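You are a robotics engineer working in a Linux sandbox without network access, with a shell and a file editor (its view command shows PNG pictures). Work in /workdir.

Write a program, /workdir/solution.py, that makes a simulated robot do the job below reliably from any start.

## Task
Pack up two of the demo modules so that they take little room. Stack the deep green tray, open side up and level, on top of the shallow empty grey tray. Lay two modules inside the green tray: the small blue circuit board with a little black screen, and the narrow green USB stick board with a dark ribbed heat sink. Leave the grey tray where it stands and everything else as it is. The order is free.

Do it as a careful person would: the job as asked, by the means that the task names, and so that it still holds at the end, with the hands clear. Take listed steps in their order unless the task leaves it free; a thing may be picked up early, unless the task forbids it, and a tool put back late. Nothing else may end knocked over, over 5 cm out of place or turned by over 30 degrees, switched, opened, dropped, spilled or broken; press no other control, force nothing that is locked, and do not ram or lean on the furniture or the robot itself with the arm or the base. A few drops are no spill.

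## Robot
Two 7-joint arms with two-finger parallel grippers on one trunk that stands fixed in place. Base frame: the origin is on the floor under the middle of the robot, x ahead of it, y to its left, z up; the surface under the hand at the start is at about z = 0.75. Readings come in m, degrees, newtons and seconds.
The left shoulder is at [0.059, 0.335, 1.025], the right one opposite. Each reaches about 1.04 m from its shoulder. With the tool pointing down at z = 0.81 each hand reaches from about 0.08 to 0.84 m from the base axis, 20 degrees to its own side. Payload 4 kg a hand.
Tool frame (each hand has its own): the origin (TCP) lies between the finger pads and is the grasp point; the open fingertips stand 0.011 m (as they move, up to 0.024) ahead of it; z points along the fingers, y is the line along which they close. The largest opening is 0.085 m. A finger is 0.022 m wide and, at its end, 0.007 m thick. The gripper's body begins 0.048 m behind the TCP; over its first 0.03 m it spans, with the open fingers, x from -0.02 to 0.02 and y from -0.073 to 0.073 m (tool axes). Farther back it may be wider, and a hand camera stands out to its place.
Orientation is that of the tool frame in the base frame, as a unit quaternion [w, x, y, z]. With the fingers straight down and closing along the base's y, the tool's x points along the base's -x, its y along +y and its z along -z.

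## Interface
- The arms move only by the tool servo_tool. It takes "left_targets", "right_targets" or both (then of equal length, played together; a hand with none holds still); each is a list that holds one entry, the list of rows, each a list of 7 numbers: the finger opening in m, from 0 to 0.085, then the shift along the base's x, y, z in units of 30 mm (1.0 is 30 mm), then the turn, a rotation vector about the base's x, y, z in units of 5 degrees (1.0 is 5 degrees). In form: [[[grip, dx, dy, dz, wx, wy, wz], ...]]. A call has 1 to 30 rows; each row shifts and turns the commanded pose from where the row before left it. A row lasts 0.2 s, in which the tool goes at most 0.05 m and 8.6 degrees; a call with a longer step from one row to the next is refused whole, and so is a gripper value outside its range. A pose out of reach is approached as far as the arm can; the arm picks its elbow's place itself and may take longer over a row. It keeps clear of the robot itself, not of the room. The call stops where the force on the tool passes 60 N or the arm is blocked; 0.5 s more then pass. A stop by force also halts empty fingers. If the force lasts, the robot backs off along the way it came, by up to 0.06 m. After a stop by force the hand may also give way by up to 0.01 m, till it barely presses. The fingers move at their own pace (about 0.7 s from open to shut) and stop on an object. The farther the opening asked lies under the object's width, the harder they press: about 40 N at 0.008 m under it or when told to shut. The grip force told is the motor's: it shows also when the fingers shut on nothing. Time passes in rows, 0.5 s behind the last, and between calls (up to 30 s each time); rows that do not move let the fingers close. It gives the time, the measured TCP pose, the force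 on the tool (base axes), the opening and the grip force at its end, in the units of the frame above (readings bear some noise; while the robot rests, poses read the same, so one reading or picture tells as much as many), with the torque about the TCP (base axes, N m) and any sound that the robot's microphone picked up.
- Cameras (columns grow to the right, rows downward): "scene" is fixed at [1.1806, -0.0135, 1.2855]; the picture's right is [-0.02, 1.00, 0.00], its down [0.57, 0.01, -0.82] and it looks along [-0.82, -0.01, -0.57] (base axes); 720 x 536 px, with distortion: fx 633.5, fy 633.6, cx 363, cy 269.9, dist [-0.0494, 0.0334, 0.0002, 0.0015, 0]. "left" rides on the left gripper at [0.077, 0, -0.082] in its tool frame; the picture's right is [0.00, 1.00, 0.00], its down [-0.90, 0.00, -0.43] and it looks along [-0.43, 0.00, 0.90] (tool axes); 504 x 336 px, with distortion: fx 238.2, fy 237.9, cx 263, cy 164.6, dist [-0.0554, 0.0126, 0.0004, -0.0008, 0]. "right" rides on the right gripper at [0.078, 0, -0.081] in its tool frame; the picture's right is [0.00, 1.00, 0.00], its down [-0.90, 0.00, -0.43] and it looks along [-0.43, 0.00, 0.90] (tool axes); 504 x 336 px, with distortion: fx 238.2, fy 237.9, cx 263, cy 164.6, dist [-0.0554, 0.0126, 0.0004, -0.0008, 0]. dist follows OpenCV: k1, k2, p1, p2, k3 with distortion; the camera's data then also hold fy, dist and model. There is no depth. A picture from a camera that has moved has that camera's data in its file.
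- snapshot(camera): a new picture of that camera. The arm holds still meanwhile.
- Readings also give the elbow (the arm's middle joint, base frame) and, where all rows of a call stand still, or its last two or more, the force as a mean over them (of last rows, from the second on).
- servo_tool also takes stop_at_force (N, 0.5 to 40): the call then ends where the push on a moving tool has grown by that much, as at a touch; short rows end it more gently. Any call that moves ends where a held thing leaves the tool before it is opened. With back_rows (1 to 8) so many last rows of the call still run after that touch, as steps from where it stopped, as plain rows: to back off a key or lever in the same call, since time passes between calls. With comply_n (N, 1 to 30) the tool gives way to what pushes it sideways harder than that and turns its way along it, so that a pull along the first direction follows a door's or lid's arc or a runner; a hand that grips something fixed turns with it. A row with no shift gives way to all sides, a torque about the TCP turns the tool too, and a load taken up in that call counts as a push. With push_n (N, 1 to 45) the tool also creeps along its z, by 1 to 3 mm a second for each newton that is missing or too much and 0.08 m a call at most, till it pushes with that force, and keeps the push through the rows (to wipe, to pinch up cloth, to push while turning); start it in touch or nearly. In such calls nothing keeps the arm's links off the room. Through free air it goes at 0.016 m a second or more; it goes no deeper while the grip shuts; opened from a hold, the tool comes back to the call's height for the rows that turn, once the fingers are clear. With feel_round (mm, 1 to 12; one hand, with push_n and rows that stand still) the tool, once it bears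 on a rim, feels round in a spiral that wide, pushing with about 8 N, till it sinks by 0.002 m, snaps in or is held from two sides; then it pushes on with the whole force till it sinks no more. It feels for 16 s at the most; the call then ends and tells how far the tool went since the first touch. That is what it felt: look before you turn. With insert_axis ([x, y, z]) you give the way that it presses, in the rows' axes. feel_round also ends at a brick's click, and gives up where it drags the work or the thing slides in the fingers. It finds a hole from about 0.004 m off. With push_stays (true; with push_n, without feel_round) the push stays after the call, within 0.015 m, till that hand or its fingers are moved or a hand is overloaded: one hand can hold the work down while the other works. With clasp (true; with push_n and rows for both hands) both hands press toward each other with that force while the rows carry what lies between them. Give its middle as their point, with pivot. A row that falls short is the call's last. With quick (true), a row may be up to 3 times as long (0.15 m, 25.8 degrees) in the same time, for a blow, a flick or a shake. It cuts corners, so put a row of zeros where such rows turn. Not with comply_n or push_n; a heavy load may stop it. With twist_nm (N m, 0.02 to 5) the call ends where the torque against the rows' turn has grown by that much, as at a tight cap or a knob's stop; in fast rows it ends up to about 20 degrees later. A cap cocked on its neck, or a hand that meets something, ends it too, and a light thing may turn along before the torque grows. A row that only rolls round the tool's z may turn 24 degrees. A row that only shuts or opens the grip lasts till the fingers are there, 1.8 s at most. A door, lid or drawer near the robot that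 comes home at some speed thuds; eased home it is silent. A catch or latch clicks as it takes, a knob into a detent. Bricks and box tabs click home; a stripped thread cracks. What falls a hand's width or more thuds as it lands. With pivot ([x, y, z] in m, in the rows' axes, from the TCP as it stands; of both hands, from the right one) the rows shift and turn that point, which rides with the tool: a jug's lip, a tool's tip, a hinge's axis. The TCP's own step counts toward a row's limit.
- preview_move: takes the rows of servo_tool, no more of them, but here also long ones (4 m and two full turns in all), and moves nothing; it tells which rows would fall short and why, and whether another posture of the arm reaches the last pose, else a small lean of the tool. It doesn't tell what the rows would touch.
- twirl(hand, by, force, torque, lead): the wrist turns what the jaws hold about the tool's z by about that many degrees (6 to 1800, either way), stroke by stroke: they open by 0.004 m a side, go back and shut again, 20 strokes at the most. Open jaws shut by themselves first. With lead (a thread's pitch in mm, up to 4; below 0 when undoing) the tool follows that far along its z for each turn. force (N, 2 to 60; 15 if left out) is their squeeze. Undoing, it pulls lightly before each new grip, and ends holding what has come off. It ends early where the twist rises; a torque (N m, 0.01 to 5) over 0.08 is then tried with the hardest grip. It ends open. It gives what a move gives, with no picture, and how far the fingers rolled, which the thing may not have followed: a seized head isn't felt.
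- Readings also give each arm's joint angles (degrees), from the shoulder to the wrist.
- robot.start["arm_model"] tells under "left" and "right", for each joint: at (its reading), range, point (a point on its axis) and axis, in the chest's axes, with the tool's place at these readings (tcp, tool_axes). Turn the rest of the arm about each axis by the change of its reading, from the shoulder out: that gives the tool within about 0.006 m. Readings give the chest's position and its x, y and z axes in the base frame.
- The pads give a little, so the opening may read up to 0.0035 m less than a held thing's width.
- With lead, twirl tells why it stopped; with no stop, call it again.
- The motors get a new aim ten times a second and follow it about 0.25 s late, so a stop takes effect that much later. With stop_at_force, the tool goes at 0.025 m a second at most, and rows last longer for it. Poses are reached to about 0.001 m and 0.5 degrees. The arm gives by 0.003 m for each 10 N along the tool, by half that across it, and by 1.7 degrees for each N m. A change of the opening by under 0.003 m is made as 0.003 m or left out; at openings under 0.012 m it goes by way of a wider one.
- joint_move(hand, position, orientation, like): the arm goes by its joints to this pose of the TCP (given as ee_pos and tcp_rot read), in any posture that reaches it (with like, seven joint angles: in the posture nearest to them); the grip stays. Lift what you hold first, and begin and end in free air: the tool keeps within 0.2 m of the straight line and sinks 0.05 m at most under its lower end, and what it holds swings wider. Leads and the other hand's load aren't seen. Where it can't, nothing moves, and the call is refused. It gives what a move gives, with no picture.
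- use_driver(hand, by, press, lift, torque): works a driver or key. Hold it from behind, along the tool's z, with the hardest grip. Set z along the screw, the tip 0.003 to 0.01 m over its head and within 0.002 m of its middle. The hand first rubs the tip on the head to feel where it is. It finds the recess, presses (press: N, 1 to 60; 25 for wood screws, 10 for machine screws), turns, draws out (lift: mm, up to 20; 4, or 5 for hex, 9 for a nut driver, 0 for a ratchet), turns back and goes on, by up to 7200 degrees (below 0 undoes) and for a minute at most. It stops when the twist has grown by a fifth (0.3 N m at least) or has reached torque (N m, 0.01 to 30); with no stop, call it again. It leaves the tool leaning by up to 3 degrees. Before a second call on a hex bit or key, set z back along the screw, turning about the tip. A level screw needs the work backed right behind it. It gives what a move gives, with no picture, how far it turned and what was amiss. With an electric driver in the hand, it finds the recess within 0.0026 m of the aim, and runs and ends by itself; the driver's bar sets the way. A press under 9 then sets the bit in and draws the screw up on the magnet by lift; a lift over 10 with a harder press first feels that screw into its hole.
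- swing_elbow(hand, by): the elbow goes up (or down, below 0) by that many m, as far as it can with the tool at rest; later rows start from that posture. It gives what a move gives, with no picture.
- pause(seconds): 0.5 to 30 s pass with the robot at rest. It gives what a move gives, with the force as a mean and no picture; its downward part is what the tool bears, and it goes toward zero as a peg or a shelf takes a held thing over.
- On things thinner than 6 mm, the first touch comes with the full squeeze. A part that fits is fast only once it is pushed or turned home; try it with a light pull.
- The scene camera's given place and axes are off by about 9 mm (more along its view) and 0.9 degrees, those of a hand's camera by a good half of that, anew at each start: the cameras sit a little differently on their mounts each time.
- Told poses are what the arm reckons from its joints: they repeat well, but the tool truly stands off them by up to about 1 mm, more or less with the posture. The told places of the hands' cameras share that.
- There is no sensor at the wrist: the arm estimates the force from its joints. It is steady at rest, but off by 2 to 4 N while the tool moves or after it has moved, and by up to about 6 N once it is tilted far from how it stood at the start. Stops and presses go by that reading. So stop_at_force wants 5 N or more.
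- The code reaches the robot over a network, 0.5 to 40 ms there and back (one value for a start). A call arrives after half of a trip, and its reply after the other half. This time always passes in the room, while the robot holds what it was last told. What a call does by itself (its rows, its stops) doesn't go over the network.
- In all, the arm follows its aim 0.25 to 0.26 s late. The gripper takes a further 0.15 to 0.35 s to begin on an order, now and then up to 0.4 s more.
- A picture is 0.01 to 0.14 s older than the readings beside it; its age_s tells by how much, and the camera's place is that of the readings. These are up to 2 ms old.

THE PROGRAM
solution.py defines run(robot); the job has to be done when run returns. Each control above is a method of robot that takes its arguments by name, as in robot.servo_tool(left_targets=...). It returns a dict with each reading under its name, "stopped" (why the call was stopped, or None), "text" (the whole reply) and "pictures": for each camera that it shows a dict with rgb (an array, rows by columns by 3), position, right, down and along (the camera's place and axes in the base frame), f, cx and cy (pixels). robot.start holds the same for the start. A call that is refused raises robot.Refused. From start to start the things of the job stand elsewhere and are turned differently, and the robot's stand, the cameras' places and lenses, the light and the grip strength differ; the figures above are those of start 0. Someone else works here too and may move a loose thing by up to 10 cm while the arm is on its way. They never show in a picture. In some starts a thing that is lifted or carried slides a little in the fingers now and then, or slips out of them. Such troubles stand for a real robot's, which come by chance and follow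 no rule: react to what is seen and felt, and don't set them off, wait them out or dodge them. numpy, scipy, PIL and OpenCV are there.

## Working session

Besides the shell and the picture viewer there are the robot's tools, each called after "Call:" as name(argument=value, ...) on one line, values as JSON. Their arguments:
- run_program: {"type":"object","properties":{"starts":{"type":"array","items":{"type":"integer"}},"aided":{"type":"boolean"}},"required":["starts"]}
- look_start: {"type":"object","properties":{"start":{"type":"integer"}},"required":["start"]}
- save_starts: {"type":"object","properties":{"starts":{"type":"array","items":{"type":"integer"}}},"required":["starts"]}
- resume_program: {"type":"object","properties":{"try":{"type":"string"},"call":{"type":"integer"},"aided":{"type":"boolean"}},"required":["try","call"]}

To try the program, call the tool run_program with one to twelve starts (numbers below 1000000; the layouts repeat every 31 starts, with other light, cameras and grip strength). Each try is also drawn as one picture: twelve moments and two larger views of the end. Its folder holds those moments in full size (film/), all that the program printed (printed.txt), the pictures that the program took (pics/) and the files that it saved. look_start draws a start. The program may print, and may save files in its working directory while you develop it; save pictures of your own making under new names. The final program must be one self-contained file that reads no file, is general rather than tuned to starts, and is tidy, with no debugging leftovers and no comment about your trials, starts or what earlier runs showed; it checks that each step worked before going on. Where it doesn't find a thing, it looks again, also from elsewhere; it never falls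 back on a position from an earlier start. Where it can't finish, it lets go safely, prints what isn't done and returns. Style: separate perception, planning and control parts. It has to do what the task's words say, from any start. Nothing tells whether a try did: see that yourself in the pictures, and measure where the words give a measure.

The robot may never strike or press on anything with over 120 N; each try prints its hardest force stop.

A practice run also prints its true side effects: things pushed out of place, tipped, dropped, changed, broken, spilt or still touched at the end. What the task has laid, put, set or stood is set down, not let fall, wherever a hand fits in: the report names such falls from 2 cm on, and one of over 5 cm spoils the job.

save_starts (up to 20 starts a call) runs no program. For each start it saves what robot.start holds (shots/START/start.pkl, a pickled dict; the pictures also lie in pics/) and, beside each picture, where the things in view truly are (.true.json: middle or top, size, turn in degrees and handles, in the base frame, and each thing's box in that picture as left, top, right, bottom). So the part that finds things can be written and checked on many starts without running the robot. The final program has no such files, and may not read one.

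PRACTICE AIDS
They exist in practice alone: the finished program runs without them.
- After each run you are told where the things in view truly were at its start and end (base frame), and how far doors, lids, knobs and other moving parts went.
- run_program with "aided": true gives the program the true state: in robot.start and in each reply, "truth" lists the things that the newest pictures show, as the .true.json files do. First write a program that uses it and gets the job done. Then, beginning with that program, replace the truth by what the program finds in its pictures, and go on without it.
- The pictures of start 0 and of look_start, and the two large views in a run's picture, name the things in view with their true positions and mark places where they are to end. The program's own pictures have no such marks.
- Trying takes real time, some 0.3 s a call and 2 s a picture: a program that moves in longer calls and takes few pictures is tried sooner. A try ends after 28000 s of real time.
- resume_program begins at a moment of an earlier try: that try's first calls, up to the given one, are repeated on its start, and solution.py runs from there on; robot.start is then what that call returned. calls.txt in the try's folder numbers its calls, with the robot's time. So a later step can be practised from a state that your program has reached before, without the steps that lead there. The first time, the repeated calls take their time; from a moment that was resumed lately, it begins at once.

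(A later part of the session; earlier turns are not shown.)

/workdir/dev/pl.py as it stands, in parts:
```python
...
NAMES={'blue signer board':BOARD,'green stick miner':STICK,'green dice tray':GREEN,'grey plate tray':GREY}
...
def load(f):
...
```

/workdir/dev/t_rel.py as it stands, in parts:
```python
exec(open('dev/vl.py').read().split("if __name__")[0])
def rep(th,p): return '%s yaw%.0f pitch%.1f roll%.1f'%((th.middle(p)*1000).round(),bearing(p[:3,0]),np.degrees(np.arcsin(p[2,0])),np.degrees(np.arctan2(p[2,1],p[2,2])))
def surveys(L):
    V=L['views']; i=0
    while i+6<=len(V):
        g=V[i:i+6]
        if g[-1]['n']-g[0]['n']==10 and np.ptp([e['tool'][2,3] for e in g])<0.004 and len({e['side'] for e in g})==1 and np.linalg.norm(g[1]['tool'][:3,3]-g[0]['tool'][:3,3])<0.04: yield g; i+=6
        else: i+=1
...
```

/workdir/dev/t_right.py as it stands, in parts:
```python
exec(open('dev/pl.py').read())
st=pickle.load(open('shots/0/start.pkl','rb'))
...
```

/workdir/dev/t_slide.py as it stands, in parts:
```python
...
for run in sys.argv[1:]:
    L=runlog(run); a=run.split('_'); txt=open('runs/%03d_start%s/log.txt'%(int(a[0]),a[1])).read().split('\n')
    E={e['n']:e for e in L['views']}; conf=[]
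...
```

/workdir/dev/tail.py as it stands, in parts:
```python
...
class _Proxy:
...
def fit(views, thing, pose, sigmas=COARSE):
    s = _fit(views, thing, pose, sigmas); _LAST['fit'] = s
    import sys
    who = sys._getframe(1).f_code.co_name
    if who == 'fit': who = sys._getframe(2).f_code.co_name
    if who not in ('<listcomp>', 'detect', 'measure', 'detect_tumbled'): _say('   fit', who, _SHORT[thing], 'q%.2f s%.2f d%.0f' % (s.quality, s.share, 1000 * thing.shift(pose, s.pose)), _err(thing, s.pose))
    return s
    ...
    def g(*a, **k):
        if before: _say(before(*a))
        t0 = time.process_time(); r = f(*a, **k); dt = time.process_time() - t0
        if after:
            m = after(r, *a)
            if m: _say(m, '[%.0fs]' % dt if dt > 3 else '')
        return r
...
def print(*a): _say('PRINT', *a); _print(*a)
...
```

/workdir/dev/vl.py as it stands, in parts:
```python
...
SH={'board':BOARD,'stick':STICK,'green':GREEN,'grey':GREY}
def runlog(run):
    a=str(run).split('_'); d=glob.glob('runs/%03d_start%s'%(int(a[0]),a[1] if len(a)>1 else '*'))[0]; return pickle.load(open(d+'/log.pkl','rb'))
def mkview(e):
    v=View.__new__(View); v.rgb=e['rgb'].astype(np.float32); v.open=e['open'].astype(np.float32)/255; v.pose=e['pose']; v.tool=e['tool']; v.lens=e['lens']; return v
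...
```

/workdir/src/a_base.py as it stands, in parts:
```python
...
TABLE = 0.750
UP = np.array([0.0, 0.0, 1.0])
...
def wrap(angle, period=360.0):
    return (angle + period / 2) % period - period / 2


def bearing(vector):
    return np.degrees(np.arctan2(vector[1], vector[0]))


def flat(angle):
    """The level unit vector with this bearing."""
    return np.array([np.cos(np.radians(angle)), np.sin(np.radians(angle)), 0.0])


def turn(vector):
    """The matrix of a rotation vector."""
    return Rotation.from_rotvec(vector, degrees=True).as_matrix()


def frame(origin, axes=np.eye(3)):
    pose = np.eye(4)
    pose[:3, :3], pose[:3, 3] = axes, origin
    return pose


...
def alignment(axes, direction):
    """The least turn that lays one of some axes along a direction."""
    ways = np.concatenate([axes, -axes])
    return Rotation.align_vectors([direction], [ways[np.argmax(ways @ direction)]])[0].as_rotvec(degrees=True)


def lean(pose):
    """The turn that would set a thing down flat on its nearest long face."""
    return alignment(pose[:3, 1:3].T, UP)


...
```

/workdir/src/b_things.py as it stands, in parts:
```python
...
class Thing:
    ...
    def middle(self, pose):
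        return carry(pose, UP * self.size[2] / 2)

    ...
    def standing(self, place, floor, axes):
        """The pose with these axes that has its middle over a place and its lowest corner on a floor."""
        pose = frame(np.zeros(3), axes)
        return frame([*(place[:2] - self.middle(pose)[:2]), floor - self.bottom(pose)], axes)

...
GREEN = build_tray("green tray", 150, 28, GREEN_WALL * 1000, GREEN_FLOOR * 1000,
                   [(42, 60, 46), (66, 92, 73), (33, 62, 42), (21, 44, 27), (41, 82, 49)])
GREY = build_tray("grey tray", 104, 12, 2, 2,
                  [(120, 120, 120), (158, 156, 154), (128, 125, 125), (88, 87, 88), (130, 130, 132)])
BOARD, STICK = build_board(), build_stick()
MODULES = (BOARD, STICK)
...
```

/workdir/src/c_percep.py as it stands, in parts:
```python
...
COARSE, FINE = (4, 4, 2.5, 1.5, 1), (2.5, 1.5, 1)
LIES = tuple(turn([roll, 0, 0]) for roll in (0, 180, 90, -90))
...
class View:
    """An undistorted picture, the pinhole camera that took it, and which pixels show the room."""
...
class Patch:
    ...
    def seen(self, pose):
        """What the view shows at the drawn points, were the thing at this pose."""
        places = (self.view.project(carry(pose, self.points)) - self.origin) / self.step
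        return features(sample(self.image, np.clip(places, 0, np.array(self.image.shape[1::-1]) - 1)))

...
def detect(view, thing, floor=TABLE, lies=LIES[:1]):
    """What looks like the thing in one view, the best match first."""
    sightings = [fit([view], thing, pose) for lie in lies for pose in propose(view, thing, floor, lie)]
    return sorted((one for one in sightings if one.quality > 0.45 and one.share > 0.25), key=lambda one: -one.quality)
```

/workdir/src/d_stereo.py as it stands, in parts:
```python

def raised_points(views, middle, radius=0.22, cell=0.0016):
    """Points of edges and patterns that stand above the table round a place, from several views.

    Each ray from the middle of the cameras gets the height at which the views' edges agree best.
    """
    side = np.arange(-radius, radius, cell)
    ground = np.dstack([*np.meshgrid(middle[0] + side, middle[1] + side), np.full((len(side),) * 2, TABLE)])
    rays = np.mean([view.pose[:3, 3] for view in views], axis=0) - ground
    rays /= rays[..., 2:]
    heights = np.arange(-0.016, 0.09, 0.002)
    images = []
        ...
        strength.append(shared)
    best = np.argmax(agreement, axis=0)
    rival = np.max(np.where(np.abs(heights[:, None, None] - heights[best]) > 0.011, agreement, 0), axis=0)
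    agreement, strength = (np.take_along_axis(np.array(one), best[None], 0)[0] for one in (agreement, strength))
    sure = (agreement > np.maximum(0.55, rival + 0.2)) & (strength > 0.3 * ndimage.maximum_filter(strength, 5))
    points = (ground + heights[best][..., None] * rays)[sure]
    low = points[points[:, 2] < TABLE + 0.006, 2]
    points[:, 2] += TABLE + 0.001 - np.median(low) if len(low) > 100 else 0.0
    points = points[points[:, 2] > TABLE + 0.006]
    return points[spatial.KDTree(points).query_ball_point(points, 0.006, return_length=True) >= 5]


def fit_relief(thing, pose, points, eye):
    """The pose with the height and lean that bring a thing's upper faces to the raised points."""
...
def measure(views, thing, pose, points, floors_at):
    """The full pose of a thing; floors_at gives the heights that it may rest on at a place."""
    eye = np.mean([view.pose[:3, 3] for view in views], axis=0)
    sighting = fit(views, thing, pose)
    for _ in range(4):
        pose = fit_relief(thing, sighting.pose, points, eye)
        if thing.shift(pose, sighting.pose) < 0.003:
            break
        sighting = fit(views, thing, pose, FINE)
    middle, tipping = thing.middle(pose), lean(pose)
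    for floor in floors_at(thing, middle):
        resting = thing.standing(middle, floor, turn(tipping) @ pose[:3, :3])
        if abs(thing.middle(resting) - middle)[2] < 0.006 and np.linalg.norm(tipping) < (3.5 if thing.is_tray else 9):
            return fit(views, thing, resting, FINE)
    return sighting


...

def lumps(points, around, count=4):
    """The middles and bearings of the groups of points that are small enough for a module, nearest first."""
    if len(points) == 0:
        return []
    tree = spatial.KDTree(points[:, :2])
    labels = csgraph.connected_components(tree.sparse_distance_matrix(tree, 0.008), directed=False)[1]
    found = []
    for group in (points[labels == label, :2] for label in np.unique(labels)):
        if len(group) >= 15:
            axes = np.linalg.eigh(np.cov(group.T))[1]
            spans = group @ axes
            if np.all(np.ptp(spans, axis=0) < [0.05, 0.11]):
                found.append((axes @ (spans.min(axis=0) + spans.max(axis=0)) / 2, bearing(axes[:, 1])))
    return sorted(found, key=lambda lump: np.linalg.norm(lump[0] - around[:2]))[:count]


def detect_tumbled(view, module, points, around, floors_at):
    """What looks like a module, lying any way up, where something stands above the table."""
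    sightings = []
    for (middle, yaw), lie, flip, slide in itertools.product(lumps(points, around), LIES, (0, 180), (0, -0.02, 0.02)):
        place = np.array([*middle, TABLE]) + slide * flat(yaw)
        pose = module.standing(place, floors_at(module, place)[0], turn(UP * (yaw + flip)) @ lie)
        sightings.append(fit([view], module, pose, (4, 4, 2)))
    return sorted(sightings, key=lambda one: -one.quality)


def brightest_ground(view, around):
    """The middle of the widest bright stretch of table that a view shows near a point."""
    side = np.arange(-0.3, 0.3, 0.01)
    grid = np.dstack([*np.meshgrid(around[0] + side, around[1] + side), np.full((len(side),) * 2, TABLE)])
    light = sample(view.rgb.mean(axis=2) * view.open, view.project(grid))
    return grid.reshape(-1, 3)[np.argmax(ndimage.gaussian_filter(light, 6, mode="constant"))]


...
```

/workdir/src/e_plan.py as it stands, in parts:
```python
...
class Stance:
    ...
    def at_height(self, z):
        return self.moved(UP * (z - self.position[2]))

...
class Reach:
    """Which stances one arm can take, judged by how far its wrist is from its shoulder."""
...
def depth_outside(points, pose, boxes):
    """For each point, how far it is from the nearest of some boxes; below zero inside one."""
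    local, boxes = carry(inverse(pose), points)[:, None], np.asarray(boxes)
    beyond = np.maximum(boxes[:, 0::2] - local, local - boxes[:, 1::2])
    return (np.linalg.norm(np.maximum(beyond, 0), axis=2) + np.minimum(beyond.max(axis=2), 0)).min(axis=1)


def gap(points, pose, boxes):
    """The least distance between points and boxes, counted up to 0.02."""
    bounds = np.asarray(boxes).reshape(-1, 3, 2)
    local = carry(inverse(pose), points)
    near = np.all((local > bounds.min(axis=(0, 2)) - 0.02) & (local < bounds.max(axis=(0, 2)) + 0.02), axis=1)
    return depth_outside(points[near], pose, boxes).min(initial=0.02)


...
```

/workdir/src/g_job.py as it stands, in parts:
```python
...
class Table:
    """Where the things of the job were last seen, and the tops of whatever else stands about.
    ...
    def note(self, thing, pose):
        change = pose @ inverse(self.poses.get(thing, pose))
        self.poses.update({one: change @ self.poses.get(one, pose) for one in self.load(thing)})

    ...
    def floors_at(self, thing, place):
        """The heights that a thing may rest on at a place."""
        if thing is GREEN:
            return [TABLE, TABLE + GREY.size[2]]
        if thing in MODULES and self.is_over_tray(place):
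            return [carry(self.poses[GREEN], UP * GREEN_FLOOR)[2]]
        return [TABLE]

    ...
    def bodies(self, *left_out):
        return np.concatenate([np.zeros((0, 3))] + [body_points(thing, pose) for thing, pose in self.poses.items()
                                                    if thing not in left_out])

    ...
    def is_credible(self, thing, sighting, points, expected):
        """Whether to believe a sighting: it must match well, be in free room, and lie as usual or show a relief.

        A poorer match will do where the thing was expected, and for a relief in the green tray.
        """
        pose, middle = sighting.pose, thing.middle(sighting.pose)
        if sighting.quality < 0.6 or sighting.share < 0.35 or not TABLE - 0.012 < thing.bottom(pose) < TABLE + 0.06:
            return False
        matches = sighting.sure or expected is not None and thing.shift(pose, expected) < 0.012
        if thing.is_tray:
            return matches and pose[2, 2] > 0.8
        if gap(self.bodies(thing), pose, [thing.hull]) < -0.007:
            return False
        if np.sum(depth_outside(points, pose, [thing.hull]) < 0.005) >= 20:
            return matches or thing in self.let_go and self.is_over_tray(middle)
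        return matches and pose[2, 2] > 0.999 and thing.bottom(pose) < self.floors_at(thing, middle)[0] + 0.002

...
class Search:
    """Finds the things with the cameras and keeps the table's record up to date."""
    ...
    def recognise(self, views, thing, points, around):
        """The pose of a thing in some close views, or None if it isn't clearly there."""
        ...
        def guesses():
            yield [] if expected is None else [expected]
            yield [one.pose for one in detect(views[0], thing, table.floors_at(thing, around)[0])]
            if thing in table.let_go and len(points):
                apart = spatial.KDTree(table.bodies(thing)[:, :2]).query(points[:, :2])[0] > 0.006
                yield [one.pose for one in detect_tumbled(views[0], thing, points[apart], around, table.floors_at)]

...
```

View /workdir/dev/m1.png

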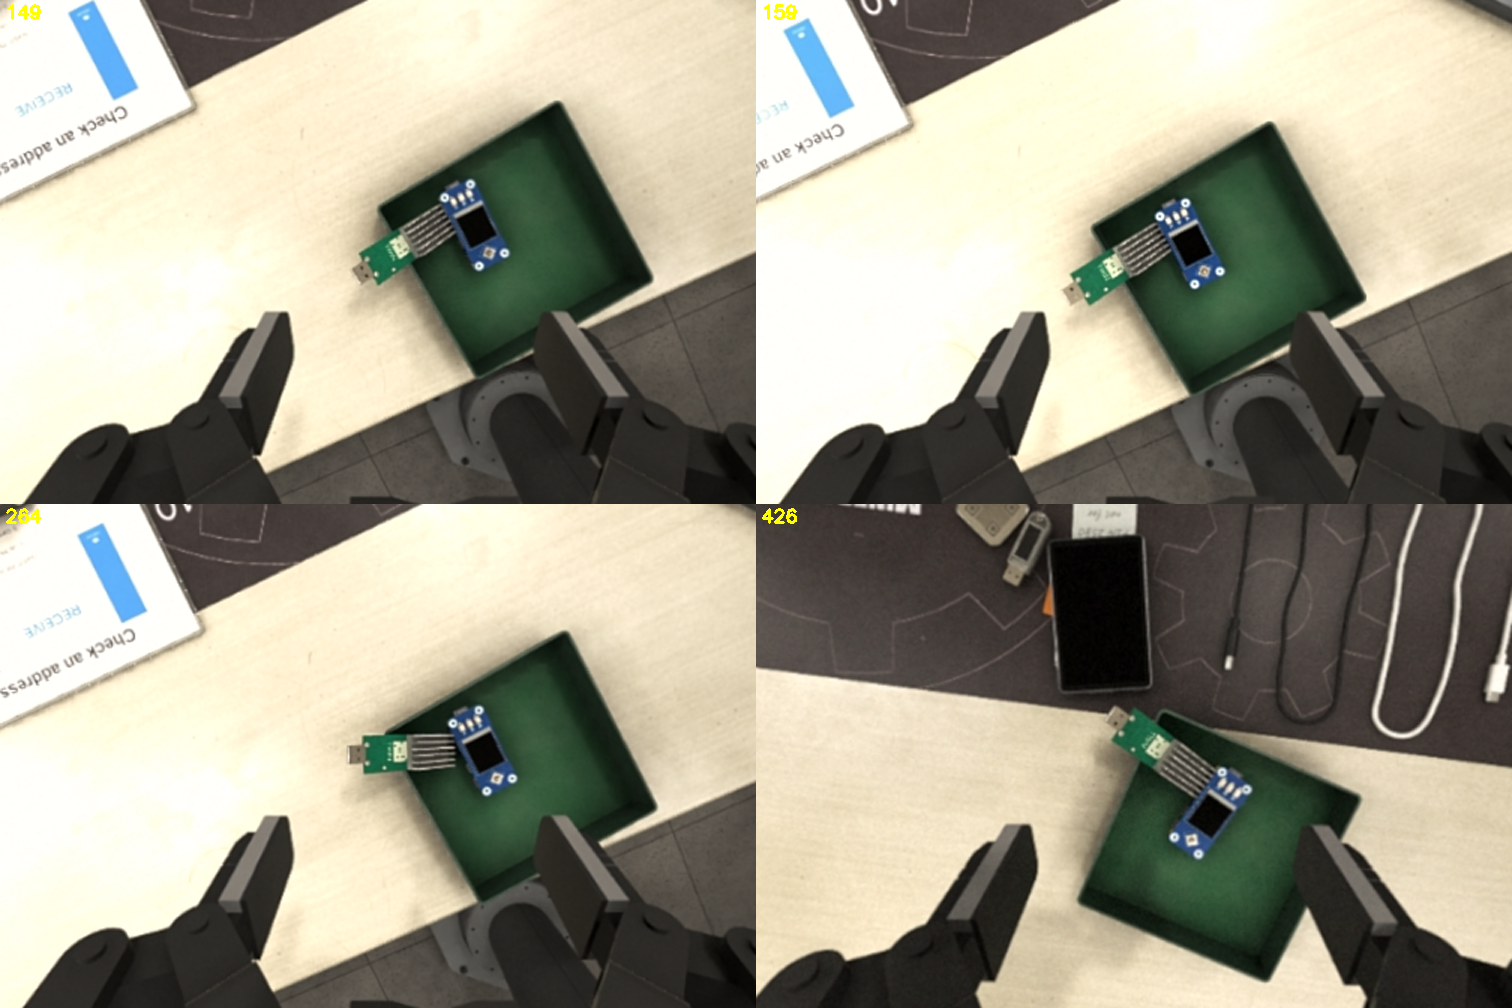

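View /workdir/dev/m2.png

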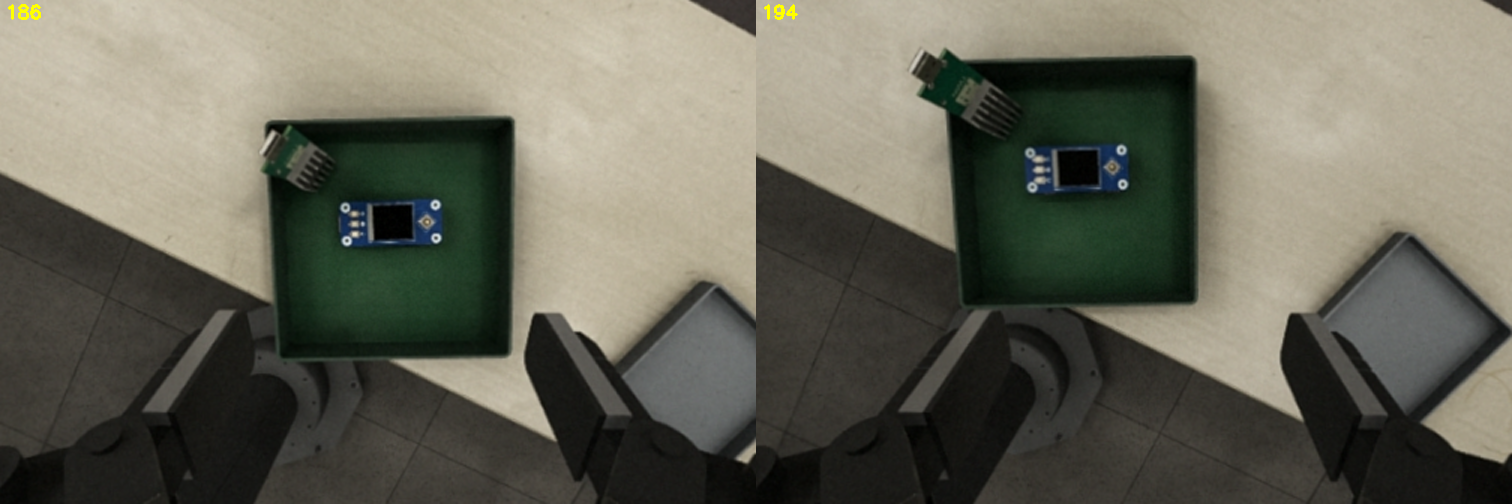

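```bash
cd /workdir && cat > dev/t_pts.py <<'E'
# usage: run_n ... : top view + two side views of raised points near the true module
exec(open('dev/t_rel.py').read().split("if __name__")[0])
ims=[]
for a in sys.argv[1:]:
    run,n,name=a.split(':'); L=runlog(run); g=min(surveys(L),key=lambda g:abs(g[-1]['n']-int(n)))
    V=[mkview(e) for e in g]; mid=V[0].at_height(np.array([263.,165.]),TABLE+0.01)
    P=raised_points(V,mid); t=[t for t in g[0]['truth'] if NAMES.get(t['name']) is SH[name]][0]
    c=np.array(t['centre']); d=flat(t['yaw']+(90 if name=='stick' else 0)); e=np.cross(UP,d)
    Q=P[np.linalg.norm((P-c)[:,:2],axis=1)<0.075]-[c[0],c[1],TABLE]
    for u,v,sel in ((d,e,Q[:,2]>-1),(d,UP,np.abs(Q@e)<0.018),(e,UP,np.abs(Q@d)<0.05)):
        im=np.zeros((330,450,3),np.uint8)
        for p in Q[sel]:
            col=cv2.applyColorMap(np.uint8([[np.clip(p[2]/0.08*255,0,255)]]),cv2.COLORMAP_JET)[0,0].tolist()
            cv2.circle(im,(int(225+3000*p@u),int((165 if v is e else 310)-3000*p@v)),1,col,-1)
        cv2.putText(im,a,(5,15),0,0.5,(255,255,255),1); ims.append(im)
pm(ims,'dev/m1.png',3)
E
python3 dev/t_pts.py 17_2:195:stick 17_4:159:stick 17_4:274:stick 17_7:246:stick
```

```text
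Traceback (most recent call last):
  File "/workdir/dev/t_pts.py", line 2, in <module>
    exec(open('dev/t_rel.py').read().split("if __name__")[0])
    ~~~~^^^^^^^^^^^^^^^^^^^^^^^^^^^^^^^^^^^^^^^^^^^^^^^^^^^^^
  File "<string>", line 1
    exec(open('dev/vl.py').read().split("
                                        ^
SyntaxError: unterminated string literal (detected at line 1)
```

```bash
cd /workdir && cat > dev/lib.py <<'E'
exec(open('dev/pl.py').read())
SH={'board':BOARD,'stick':STICK,'green':GREEN,'grey':GREY}; HS={v:k for k,v in SH.items()}
REACHES=[Reach('left',np.array([0.059,0.335,1.025])),Reach('right',np.array([0.059,-0.335,1.025]))]
def runlog(run):
    a=str(run).split('_'); d=glob.glob('runs/%03d_start%s'%(int(a[0]),a[1] if len(a)>1 else '*'))[0]; return pickle.load(open(d+'/log.pkl','rb'))
def mkview(e):
    v=View.__new__(View); v.rgb=e['rgb'].astype(np.float32); v.open=e['open'].astype(np.float32)/255; v.pose=e['pose']; v.tool=e['tool']; v.lens=e['lens']; return v
def surveys(L):
    V=L['views']; i=0
    while i+6<=len(V):
        g=V[i:i+6]
        if g[-1]['n']-g[0]['n']==10 and np.ptp([e['tool'][2,3] for e in g])<0.004 and len({e['side'] for e in g})==1 and np.linalg.norm(g[1]['tool'][:3,3]-g[0]['tool'][:3,3])<0.04: yield g; i+=6
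        else: i+=1
def rep(th,p): return 'None' if p is None else '%s yaw%.0f pitch%.0f roll%.0f'%((th.middle(p)*1000).round().astype(int),bearing(p[:3,0]),np.degrees(np.arcsin(np.clip(p[2,0],-1,1))),np.degrees(np.arctan2(p[2,1],p[2,2])))
def truth_of(e,th): return next((t for t in e['truth'] or [] if NAMES.get(t['name']) is th and 'centre' in t),None)
E
sed -i "2s/.*/exec(open('dev\/lib.py').read())/" dev/t_pts.py; python3 dev/t_pts.py 17_2:195:stick 17_4:159:stick 17_4:274:stick 17_7:246:stick
```

```text
(no output)
```

View /workdir/dev/m1.png

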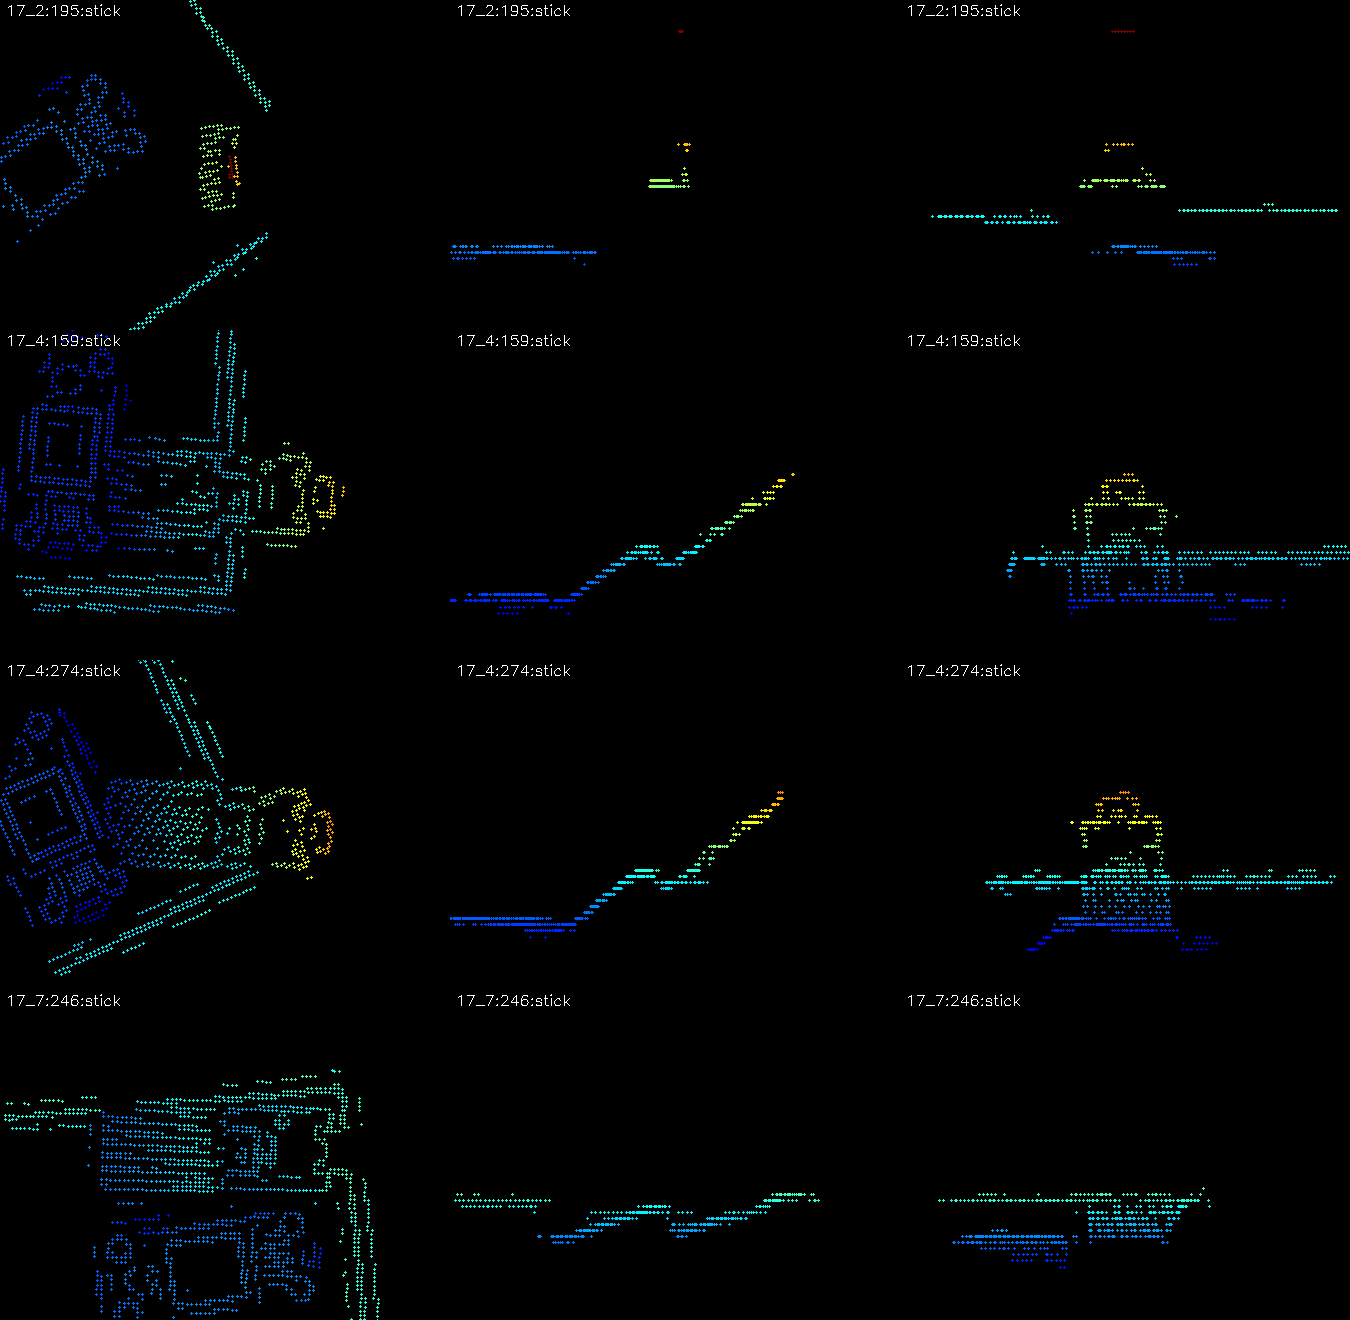

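```bash
cd /workdir && cat > dev/t_m.py <<'E'
exec(open('dev/lib.py').read())
run,n,name=sys.argv[1].split(':'); L=runlog(run); g=min(surveys(L),key=lambda g:abs(g[-1]['n']-int(n))); th=SH[name]
V=[mkview(e) for e in g]; mid=V[0].at_height(np.array([263.,165.]),TABLE+0.01)
P=raised_points(V,mid); print(truth_of(g[0],th))
pose=detect(V[0],th,TABLE+0.002)[0].pose; print(rep(th,pose))
eye=np.mean([v.pose[:3,3] for v in V],0)
s=fit(V,th,pose); print('fit',rep(th,s.pose),s.quality)
for k in range(6):
    q=fit_relief(th,s.pose,P,eye); print('relief',rep(th,q))
    s=fit(V,th,q,FINE); print('fit',rep(th,s.pose),s.quality)
E
python3 dev/t_m.py 17_4:159:stick;python3 dev/t_m.py 17_4:274:stick; python3 dev/t_m.py 17_7:246:stick
```

```text
{'name': 'green stick miner', 'centre': [0.619, 0.074, 0.782], 'size': [0.026, 0.017, 0.086], 'yaw': 5.0, 'tilt': 126, 'foot_top_z': [0.75, 0.815]}
[618  77 760] yaw97 pitch0 roll0
fit [618  77 760] yaw97 pitch0 roll0 0.7822787532443292
relief [619  77 781] yaw98 pitch35 roll-1
fit [619  75 781] yaw95 pitch35 roll-1 0.9523491394907757
relief [619  74 778] yaw95 pitch38 roll-0
fit [619  75 778] yaw95 pitch38 roll-0 0.9510409701651414
relief [619  75 779] yaw95 pitch36 roll-0
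fit [619  75 779] yaw95 pitch36 roll-0 0.9510045948546872
relief [619  75 778] yaw95 pitch37 roll0
fit [619  75 778] yaw95 pitch37 roll0 0.9500751688347263
relief [619  75 778] yaw95 pitch37 roll-0
fit [619  75 778] yaw95 pitch37 roll-0 0.9509361047554947
relief [619  75 778] yaw95 pitch37 roll0
fit [619  75 778] yaw95 pitch37 roll0 0.9503272597020564
{'name': 'green stick miner', 'centre': [0.634, 0.072, 0.784], 'size': [0.026, 0.017, 0.086], 'yaw': -23.0, 'tilt': 128, 'foot_top_z': [0.75, 0.818]}
[634  76 760] yaw70 pitch0 roll0
fit [636  77 760] yaw69 pitch0 roll0 0.6681844515198802
relief [636  77 786] yaw69 pitch38 roll-1
fit [635  73 786] yaw65 pitch38 roll-1 0.9322547242283143
relief [635  73 782] yaw62 pitch40 roll5
fit [635  73 782] yaw64 pitch40 roll5 0.9459556626926903
relief [635  73 782] yaw65 pitch39 roll4
fit [635  73 782] yaw64 pitch39 roll4 0.9474437241871223
relief [635  73 782] yaw64 pitch40 roll4
fit [635  73 782] yaw64 pitch40 roll4 0.9486316450321669
relief [635  73 782] yaw64 pitch39 roll4
fit [635  73 782] yaw64 pitch39 roll4 0.9466541688127208
relief [635  73 782] yaw64 pitch40 roll4
fit [635  73 782] yaw64 pitch40 roll4 0.9484970778196703
{'name': 'green stick miner', 'centre': [0.629, 0.088, 0.772], 'size': [0.026, 0.017, 0.086], 'yaw': -88.0, 'tilt': 108, 'foot_top_z': [0.751, 0.794]}
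[636  90 760] yaw2 pitch0 roll0
fit [636  91 760] yaw4 pitch0 roll0 0.8268123011180363
relief [635  90 777] yaw4 pitch19 roll2
fit [634  90 777] yaw1 pitch19 roll2 0.8454775150789452
relief [634  90 776] yaw1 pitch20 roll3
fit [633  90 776] yaw1 pitch20 roll3 0.8612353912629652
relief [633  90 776] yaw1 pitch20 roll3
fit [633  90 776] yaw1 pitch20 roll3 0.8622327728201035
relief [633  90 776] yaw1 pitch19 roll3
fit [633  90 776] yaw0 pitch19 roll3 0.8667728028141661
relief [633  90 776] yaw0 pitch19 roll3
fit [633  90 776] yaw1 pitch19 roll3 0.8628750297959974
relief [633  90 776] yaw1 pitch20 roll3
fit [633  90 776] yaw1 pitch20 roll3 0.8624079530669508
```

```bash
cd /workdir && awk '$1>=135 && $1<=160' runs/017_start4/log.txt | cut -c1-130; awk '$1>=264 && $1<=275' runs/017_start4/log.txt | cut -c1-130; cat dev/sum.py
```

```text
135 168.7 PRINT Setback: STAGED drop of stick.
135 168.7  inspect green (584 -0 764)
137 171.0    measure 1 green q0.89 s0.89 (585 -0 764) y5 l0 E(-0 -0 0)-0 T0
147 176.8    measure 6 green q0.90 s0.89 (584 -0 764) y5 l0 E(-1 -0 0)-0 T0
147 176.8    measure 6 board q0.96 s0.97 (609 19 760) y-178 l0 E(-0 -1 0)-0 T0
147 176.8    measure 6 stick q0.89 s0.84 (619 73 784) y96 l34 E(-0 -1 2)1 T126
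147 176.8 TRANSFER stick
147 176.8  inspect stick (619 73 784)
149 183.1    measure 1 stick q0.96 s0.80 (620 74 784) y96 l34 E(1 0 2)1 T126
149 183.1    measure 1 stick q0.95 s0.85 (618 77 760) y97 l0 E(-1 3 -22)2 T126
149 183.1    measure 1 stick q0.66 s0.85 (601 91 758) y11 l0 E(-18 17 -24)-84 T126
159 189.7    measure 6 stick q0.95 s0.81 (619 75 778) y95 l38 E(0 1 -4)0 T126
159 189.7    measure 6 stick q0.95 s0.81 (619 75 778) y95 l38 E(0 1 -4)0 T126
159 189.7    measure 6 stick q0.77 s0.71 (602 88 785) y2 l63 E(-17 14 3)-93 T126
159 189.7    measure 6 stick q0.73 s0.75 (635 92 788) y-169 l47 E(16 18 6)96 T126
159 189.7    measure 6 stick q0.77 s0.71 (602 88 785) y1 l63 E(-17 14 3)-94 T126
159 189.7    measure 6 stick q0.70 s0.76 (635 92 791) y-171 l44 E(16 18 9)94 T126
159 189.7    measure 6 stick q0.74 s0.75 (635 92 787) y-169 l48 E(16 18 5)96 T126
159 189.7  grip left (583 87 803) h6 t30 w27 o47 sq22 gap8 [8s]
264 359.6    measure 1 stick q0.94 s0.78 (636 73 786) y66 l38 E(2 1 2)-1 T128
264 359.6    measure 1 stick q0.89 s0.84 (634 76 760) y69 l0 E(0 4 -24)2 T128
274 365.7    measure 6 stick q0.95 s0.81 (635 73 782) y64 l41 E(1 1 -2)-3 T128
274 365.7  grip None [12s]
274 365.7 PRINT Setback: no hand can get at the USB stick board.
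274 365.7  inspect green (585 0 764)
# usage: sum.py RUN : short digest of the logs of one run
import sys,glob,re
for d in sorted(glob.glob('runs/%03d_start*'%int(sys.argv[1])),key=lambda d:int(d.split('start')[1])):
    try: L=open(d+'/log.txt').read().split('\n')
    except Exception: print(d,'no log'); continue
    print('==',d,L[-2])
    for l in L:
        m=re.search(r'E\((-?\d+) (-?\d+) (-?\d+)\)(-?\d+)',l); big=False
        if m:
            e=max(abs(int(m[i])) for i in (1,2,3)); y=abs(int(m[4]))
            big=(e>5 or y>5) and not 'bring' in l and not re.search('q0.[0-6]|q-',l)
        sl=re.search(r'slide \w+ (\w+)',l)
        lo=re.search(r'lowered (\S+)',l)
        if big or ('PRINT' in l and 'Done' not in l) or 'Traceback' in l or 'Error' in l or 'glance' in l or 'None' in l or (' grip ' in l and len(sys.argv)>2) or (sl and (sl[1]=='LOST' or int(sl[1])>3)) or ('reply' in l and 'as much as was asked' not in l and 'left the tool' not in l) or (lo and float(lo[1])>7) or (re.search(r'level (\d+)',l) and int(re.search(r'level (\d+)',l)[1])>42) or 'False' in l or re.search(r'\[\d\d+s\]',l): print(l[:150])
```

```bash
cd /workdir && awk '$1>=36 && $1<=49' runs/017_start7/log.txt | cut -c1-200; awk '$1>=122 && $1<=135' runs/017_start7/log.txt | cut -c1-200; echo; awk '$1>=338 && $1<=347' runs/017_start1/log.txt | cut -c1-200; echo;  awk '$1>=296 && $1<=314' runs/017_start5/log.txt | cut -c1-200
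```

```text
 36  59.6    fit confirm board q0.93 s0.95 d1 (780 118 758) y177 l0 E(1 1 -1)-0 T0
 38  62.5   lowered 0.0 F[-0.5, 0.5, 2.8] 
 39  62.5    fit confirm board q0.91 s0.94 d0 (780 118 758) y177 l0 E(1 1 -1)-0 T0
 41  64.6   fingers 19 -> 29.2 
 42  64.6    fit close board q0.93 s0.88 d2 (780 120 758) y177 l0 E(1 1 -1)-0 T0
 42  64.6  route 2 level 37 to (623 -1 781) h7 t10 
 44  66.7    slide board 0 (780 120 795) y177 l0 E(1 1 -1)-0 T0
 44  66.7    fit bring green q0.59 s0.07 d0 (604 22 764) y7 l0 E(1 -2 0)-0 T0
 44  66.7    fit bring green q0.82 s0.07 d13 (607 33 764) y8 l0 E(4 9 0)1 T0
 44  66.7  route 2 level 37 to (623 -1 781) h7 t10 
 45  70.3    reply stopped in row 10 (left hand): the held thing left the tool; the commanded pose is now the measured one ['stopped in row 10 (left hand): the held thing left the tool; the commanded 
 47  72.1   fingers 40 -> 40.5 
 48  73.5 PRINT Setback: stopped in row 10 (left hand): the held thing left the tool; the commanded pose is now the measured one.
 48  73.5  inspect green (604 22 764)
122 160.1   lowered 0.8 F[0.2, 2.1, 0.8] 
123 160.1    fit confirm board q0.82 s0.95 d1 (701 55 771) y-173 l25 E(1 1 -1)-0 T28
125 162.0   fingers 19 -> 29.2 
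126 162.0    fit close board q0.86 s0.88 d2 (700 57 771) y-172 l25 E(0 1 -1)1 T28
126 162.0  route 3 level 37 to (622 2 779) h366 t25 
128 163.8    slide board 1 (700 56 808) y-172 l27 E(0 1 -0)1 T31
128 163.8    fit bring green q0.87 s0.19 d0 (606 26 764) y7 l0 E(3 2 0)-0 T0
128 163.8    fit bring green q0.93 s0.18 d4 (605 30 764) y7 l0 E(2 6 0)-0 T0
128 163.8  route 3 level 37 to (616 46 779) h366 t27 
129 166.0    reply stopped in row 7 (left hand): the held thing left the tool; the commanded pose is now the measured one ['stopped in row 7 (left hand): the held thing left the tool; the commanded po
131 167.4   fingers 19 -> 18.9 
133 169.2   fingers 40 -> 39.9 
134 170.3 PRINT Setback: the blue board slipped out of the fingers.
134 170.3  inspect green (606 26 764)

339 512.7   fingers 0 -> 2.9 
340 512.7    fit close green q0.87 s0.33 d5 (612 -257 765) y65 l0 E(-3 1 -8)-1 T4
342 514.5   lowered 4.0 F[0.0, -0.5, 6.0] 
345 518.2   fingers 22 -> 22.0 
346 519.9 PRINT Setback: there is no clear way for the green tray.
346 519.9  inspect green (613 -257 764)

296 457.4    measure 6 stick q0.95 s0.85 (670 261 758) y90 l0 E(1 3 0)0 T90
296 457.4  grip left (670 242 777) h270 t0 w26 o44 sq0 gap20 [33s]
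299 491.5    fit confirm stick q0.74 s0.80 d3 (669 258 758) y90 l0 E(0 0 0)0 T90
301 492.9    fit confirm stick q0.70 s0.78 d1 (669 258 758) y89 l0 E(0 -0 0)-1 T90
303 495.9   lowered -1.2 F[0.4, 0.5, 2.6] 
304 495.9    fit confirm stick q0.59 s0.77 d1 (669 258 759) y90 l0 E(-0 -0 1)0 T90
306 498.6   fingers 16 -> 24.8 
307 498.6    fit close stick q0.61 s0.65 d3 (669 258 759) y94 l0 E(1 0 -0)4 T90
309 501.2   lowered 3.4 F[-1.9, 1.4, 8.6] 
312 504.5   fingers 37 -> 37.0 
313 506.2 PRINT Setback: there is no clear way for the USB stick board.
313 506.2  inspect green (567 25 764)
```

```bash
cd /workdir && cp -r src src_v1 && python3 - <<'E'
import re
def sub(f,a,b,n=1):
    s=open(f).read(); assert s.count(a)>=1,(f,a); open(f,'w').write(s.replace(a,b,n))
f='src/d_stereo.py'
sub(f,'''

def raised_points(''','''

def dense(points):
    """The points without the stray ones."""
    return points[spatial.KDTree(points).query_ball_point(points, 0.006, return_length=True) >= 5]


def raised_points(''')
sub(f,'''    points = points[points[:, 2] > TABLE + 0.006]
    return points[spatial.KDTree(points).query_ball_point(points, 0.006, return_length=True) >= 5]
''','''    return dense(points[points[:, 2] > TABLE + 0.006])
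''')
sub(f,'''    middle, tipping = thing.middle(pose), lean(pose)
''','''    middle, tipping = thing.middle(pose), alignment(pose[:3, :3].T, UP)
''')
s=open(f).read()
a=s.index('def lumps('); b=s.index('def brightest_ground')
s=s[:a]+'''def lumps(points, around, count=4):
    """The groups of points that are small enough for a module, nearest first, as (top's middle, bearing, slope)."""
    tree = spatial.KDTree(points[:, :2])
    labels = csgraph.connected_components(tree.sparse_distance_matrix(tree, 0.008), directed=False)[1]
    found = []
    for group in (points[labels == label] for label in np.unique(labels)):
        if len(group) >= 15:
            axes = np.linalg.eigh(np.cov(group[:, :2].T))[1]
            spans = group[:, :2] @ axes
            middle = (spans.min(axis=0) + spans.max(axis=0)) / 2
            slope, top = np.polyfit(spans[:, 1] - middle[1], group[:, 2], 1)
            if np.all(np.ptp(spans, axis=0) < [0.05, 0.11]):
                found.append((np.array([*axes @ middle, top]), bearing(axes[:, 1]), np.degrees(np.arctan(slope))))
    return sorted(found, key=lambda lump: np.linalg.norm((lump[0] - around)[:2]))[:count]


def detect_tumbled(view, module, points, around, floors_at):
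    """What looks like a module that lies any way up, leans or stands on end, where something is raised."""
    poses = []
    for top, yaw, slope in lumps(points, around) if len(points) else ():
        floor, incline = floors_at(module, top)[0], turn(UP * yaw) @ turn([0, -slope, 0])
        for lie, flip, slide in itertools.product(LIES, (0, 180), (0, -0.02, 0.02)):
            middle, axes = top + incline @ [slide, 0, -0.005], incline @ turn(UP * flip) @ lie
            rise = middle[2] - module.middle(module.standing(middle, 0, axes))[2]
            poses.append(module.standing(middle, max(floor, rise), axes))
        for end, side in itertools.product((90, -90), repeat=2):
            poses.append(module.standing(top, floor, turn(UP * (yaw + side)) @ turn([0, end, 0])))
    return sorted((fit([view], module, pose, (4, 4, 2)) for pose in poses), key=lambda one: -one.quality)


'''+s[b:]
open(f,'w').write(s)
f='src/g_job.py'
sub(f,'''        if gap(self.bodies(thing), pose, [thing.hull]) < -0.007:
            return False
''','''        if sighting.quality < 0.85 and gap(self.bodies(thing), pose, [thing.hull]) < -0.007:
            return False
''')
sub(f,'''                apart = spatial.KDTree(table.bodies(thing)[:, :2]).query(points[:, :2])[0] > 0.006
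''','''                apart = spatial.KDTree(table.bodies(thing) * [1, 1, 0.6]).query(points * [1, 1, 0.6])[0] > 0.006
''')
E
cat > dev/t_rec.py <<'E'
# usage: t_rec.py run_start[:n] ... : offline recognition of let-go modules in all surveys
exec(open('dev/lib.py').read())
for a in sys.argv[1:]:
    run,*ns=a.split(':'); L=runlog(run); seen=set()
    for g in surveys(L):
        if ns and min(abs(g[-1]['n']-int(n)) for n in ns)>4: continue
        V=[mkview(e) for e in g]; mid=V[0].at_height(np.array([263.,165.]),TABLE+0.01); P=None
        for th in MODULES:
            t=truth_of(g[0],th)
            if t is None or np.linalg.norm((t['centre']-mid)[:2])>0.12: continue
            key=(th,*np.round(np.array(t['centre'])*200),t['tilt'])
            usual=abs(t['tilt']-(90 if th is STICK else 0))<3
            if key in seen or (usual and not os.environ.get('ALL')): continue
            seen.add(key)
            if P is None: P=raised_points(V,mid)
            S=Search.__new__(Search); S.table=T=Table(); T.poses={SH[k]:p for k,p in g[0]['poses'].items() if SH[k] is not th}
            if GREEN in T.poses and np.linalg.norm((T.poses[GREEN][:3,3]-mid)[:2])<0.05:
                p=S.recognise(V,GREEN,P,mid)
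                if p is not None: T.note(GREEN,p)
            T.let_go[th]=frame([*mid[:2]+0.05,0.8])
            t0=time.time(); p=S.recognise(V,th,P,mid)
            print(run,g[-1]['n'],HS[th],'T',t['tilt'],'|',rep(th,p),'' if p is None else 'err %s dyaw %.0f q%.2f'%(((th.middle(p)-t['centre'])*1000).round().astype(int),wrap(bearing(p[:3,0])-t['yaw']-90*(th is STICK),180),fit(V,th,p,()).quality),'%.0fs'%(time.time()-t0),flush=True)
E
(python3 dev/t_rec.py 17_1 17_2 17_4 > /tmp/a.txt 2>&1 &  python3 dev/t_rec.py 17_5 17_6 17_7 > /tmp/b.txt 2>&1; wait); cat /tmp/a.txt /tmp/b.txt
```

```text
17_1 59 board T 176 | [678 -22 760] yaw54 pitch0 roll-180 err [-1 -1 -2] dyaw -1 q0.93 8s
17_1 104 board T 176 | [641 -29 760] yaw55 pitch-0 roll-180 err [-1 -2 -2] dyaw 1 q0.92 8s
17_1 149 board T 97 | [638 -30 766] yaw-125 pitch-0 roll-90 err [ 0 -3  0] dyaw 0 q0.68 10s
17_1 329 board T 5 | [ 634 -272  770] yaw66 pitch0 roll0 err [-1 -1  2] dyaw 0 q0.94 3s
17_1 329 stick T 95 | [ 588 -259  770] yaw-114 pitch-0 roll-180 err [-1 -3  1] dyaw -0 q0.92 7s
17_1 358 board T 6 | [ 633 -274  769] yaw67 pitch-0 roll-0 err [-2 -1  1] dyaw 1 q0.94 3s
17_1 358 stick T 96 | [ 586 -261  769] yaw-114 pitch0 roll-180 err [-1 -2  0] dyaw 0 q0.92 9s
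17_2 75 board T 176 | [671 -18 758] yaw-58 pitch-0 roll-180 err [ 0  0 -2] dyaw 0 q0.90 12s
17_2 106 board T 90 | [605 -60 766] yaw-59 pitch-0 roll-90 err [ 0  0 -1] dyaw 1 q0.81 9s
17_2 196 stick T 179 | [590 -17 795] yaw93 pitch90 roll174 err [1 0 0] dyaw 11 q0.82 11s
17_2 340 stick T 179 | [591 -19 795] yaw86 pitch90 roll178 err [1 0 0] dyaw 3 q0.83 9s
17_2 422 stick T 179 | [588 -22 795] yaw-66 pitch90 roll-16 err [1 0 0] dyaw 31 q0.82 10s
17_2 504 stick T 179 | [589 -24 795] yaw62 pitch90 roll172 err [1 1 0] dyaw -22 q0.82 9s
17_2 545 stick T 179 | [588 -24 795] yaw89 pitch90 roll-180 err [1 0 0] dyaw 5 q0.81 10s
17_4 59 board T 26 | [629  30 775] yaw-175 pitch-25 roll2 err [-1 -3  2] dyaw -0 q0.92 4s
17_4 71 board T 25 | [630  31 771] yaw-175 pitch-25 roll2 err [ 0 -2 -2] dyaw -0 q0.93 4s
17_4 147 stick T 126 | [619  73 785] yaw96 pitch38 roll-4 err [ 0 -1  3] dyaw 1 q0.89 4s
17_4 262 stick T 128 | [635  72 785] yaw65 pitch41 roll1 err [1 0 1] dyaw -2 q0.92 4s
17_4 336 board T 5 | [ 699 -193  769] yaw141 pitch-0 roll0 err [0 0 0] dyaw 1 q0.95 4s
17_4 336 stick T 121 | [ 754 -162  791] yaw35 pitch31 roll-1 err [1 1 0] dyaw -2 q0.90 4s
17_4 367 board T 5 | [ 696 -197  767] yaw140 pitch0 roll0 err [ 0  1 -2] dyaw 1 q0.95 3s
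17_4 367 stick T 118 | [ 752 -167  789] yaw37 pitch29 roll2 err [ 2  2 -2] dyaw -2 q0.91 4s
17_4 400 stick T 118 | [ 778 -240  788] yaw60 pitch27 roll2 err [ 1  2 -3] dyaw -1 q0.94 3s
17_5 59 board T 28 | [671  45 773] yaw175 pitch28 roll-3 err [-1  0  1] dyaw 1 q0.92 11s
17_5 102 board T 29 | [668  24 772] yaw177 pitch30 roll0 err [-1  1  0] dyaw 1 q0.91 10s
17_5 160 board T 176 | [ 585 -106  758] yaw-8 pitch0 roll180 err [ 2  1 -2] dyaw -0 q0.84 13s
17_5 193 board T 176 | [573  32 760] yaw169 pitch-0 roll-180 err [ 3  1 -2] dyaw 0 q0.93 7s
17_5 239 board T 90 | [572  31 766] yaw169 pitch0 roll-90 err [ 1  1 -1] dyaw -0 q0.82 10s
17_5 412 board T 7 | [ 549 -143  773] yaw-153 pitch0 roll-0 err [2 1 3] dyaw 0 q0.94 3s
17_6 147 stick T 116 | [679 170 781] yaw72 pitch27 roll-15 err [2 2 1] dyaw 7 q0.94 4s
17_6 238 board T 6 | [ 675 -122  768] yaw143 pitch0 roll0 err [ 0 -1 -1] dyaw 1 q0.96 3s
17_6 238 stick T 96 | [ 623 -141  769] yaw-41 pitch0 roll-0 err [ 1 -2  2] dyaw -1 q0.96 2s
17_7 60 board T 28 | [703  53 773] yaw-170 pitch27 roll-1 err [3 1 1] dyaw 1 q0.93 15s
17_7 103 board T 28 | [704  56 771] yaw-172 pitch28 roll-0 err [ 4  2 -1] dyaw 1 q0.93 14s
17_7 234 stick T 108 | None  12s
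17_7 302 board T 5 | [569 -79 771] yaw-180 pitch0 roll-0 err [ 0 -1  2] dyaw 0 q0.95 3s
17_7 302 stick T 111 | [581 -39 784] yaw-16 pitch19 roll3 err [2 1 4] dyaw -6 q0.79 13s
```

```bash
cd /workdir && cat > /tmp/hook.py <<'E'
_cred=Table.is_credible
def _c(s,th,si,points,exp):
    r=_cred(s,th,si,points,exp)
    if th in MODULES and si.quality>0.6 and si.share>0.35:
        d=depth_outside(s.bodies(th),si.pose,[th.hull]); e=np.linalg.norm(th.middle(si.pose)-t['centre'])
        if d.min(initial=1)<-0.002: print('   CAND',HS[th],'q%.2f'%si.quality,'good' if e<0.009 else 'BAD','deep %.0f n2 %d n4 %d'%(d.min()*1000,(d<-0.002).sum(),(d<-0.004).sum()),'relief',np.sum(depth_outside(points,si.pose,[th.hull])<0.005),r)
    return r
Table.is_credible=_c
E
sed "2a exec(open('/tmp/hook.py').read())" dev/t_rec.py > /tmp/t_rec.py; (python3 /tmp/t_rec.py 17_1 17_2:75:106:196 17_4 > /tmp/a.txt 2>&1 &  python3 /tmp/t_rec.py 17_5 17_6 17_7 > /tmp/b.txt 2>&1; wait); cat /tmp/a.txt /tmp/b.txt | grep CAND | sort -u
```

```text
   CAND board q0.91 good deep -3 n2 4 n4 0 relief 329 True
   CAND board q0.93 good deep -3 n2 6 n4 0 relief 339 True
   CAND board q0.93 good deep -5 n2 14 n4 5 relief 422 True
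   CAND board q0.95 good deep -3 n2 4 n4 0 relief 414 True
   CAND stick q0.60 BAD deep -8 n2 76 n4 50 relief 199 False
   CAND stick q0.61 BAD deep -8 n2 103 n4 51 relief 190 False
   CAND stick q0.63 BAD deep -3 n2 9 n4 0 relief 273 False
   CAND stick q0.79 good deep -5 n2 22 n4 7 relief 610 True
   CAND stick q0.79 good deep -5 n2 22 n4 8 relief 607 True
   CAND stick q0.89 good deep -5 n2 35 n4 8 relief 591 True
   CAND stick q0.90 good deep -6 n2 16 n4 6 relief 488 True
   CAND stick q0.91 good deep -6 n2 18 n4 6 relief 481 True
   CAND stick q0.92 good deep -3 n2 2 n4 0 relief 543 True
   CAND stick q0.94 good deep -4 n2 9 n4 3 relief 562 True
   CAND stick q0.94 good deep -7 n2 19 n4 11 relief 536 True
```

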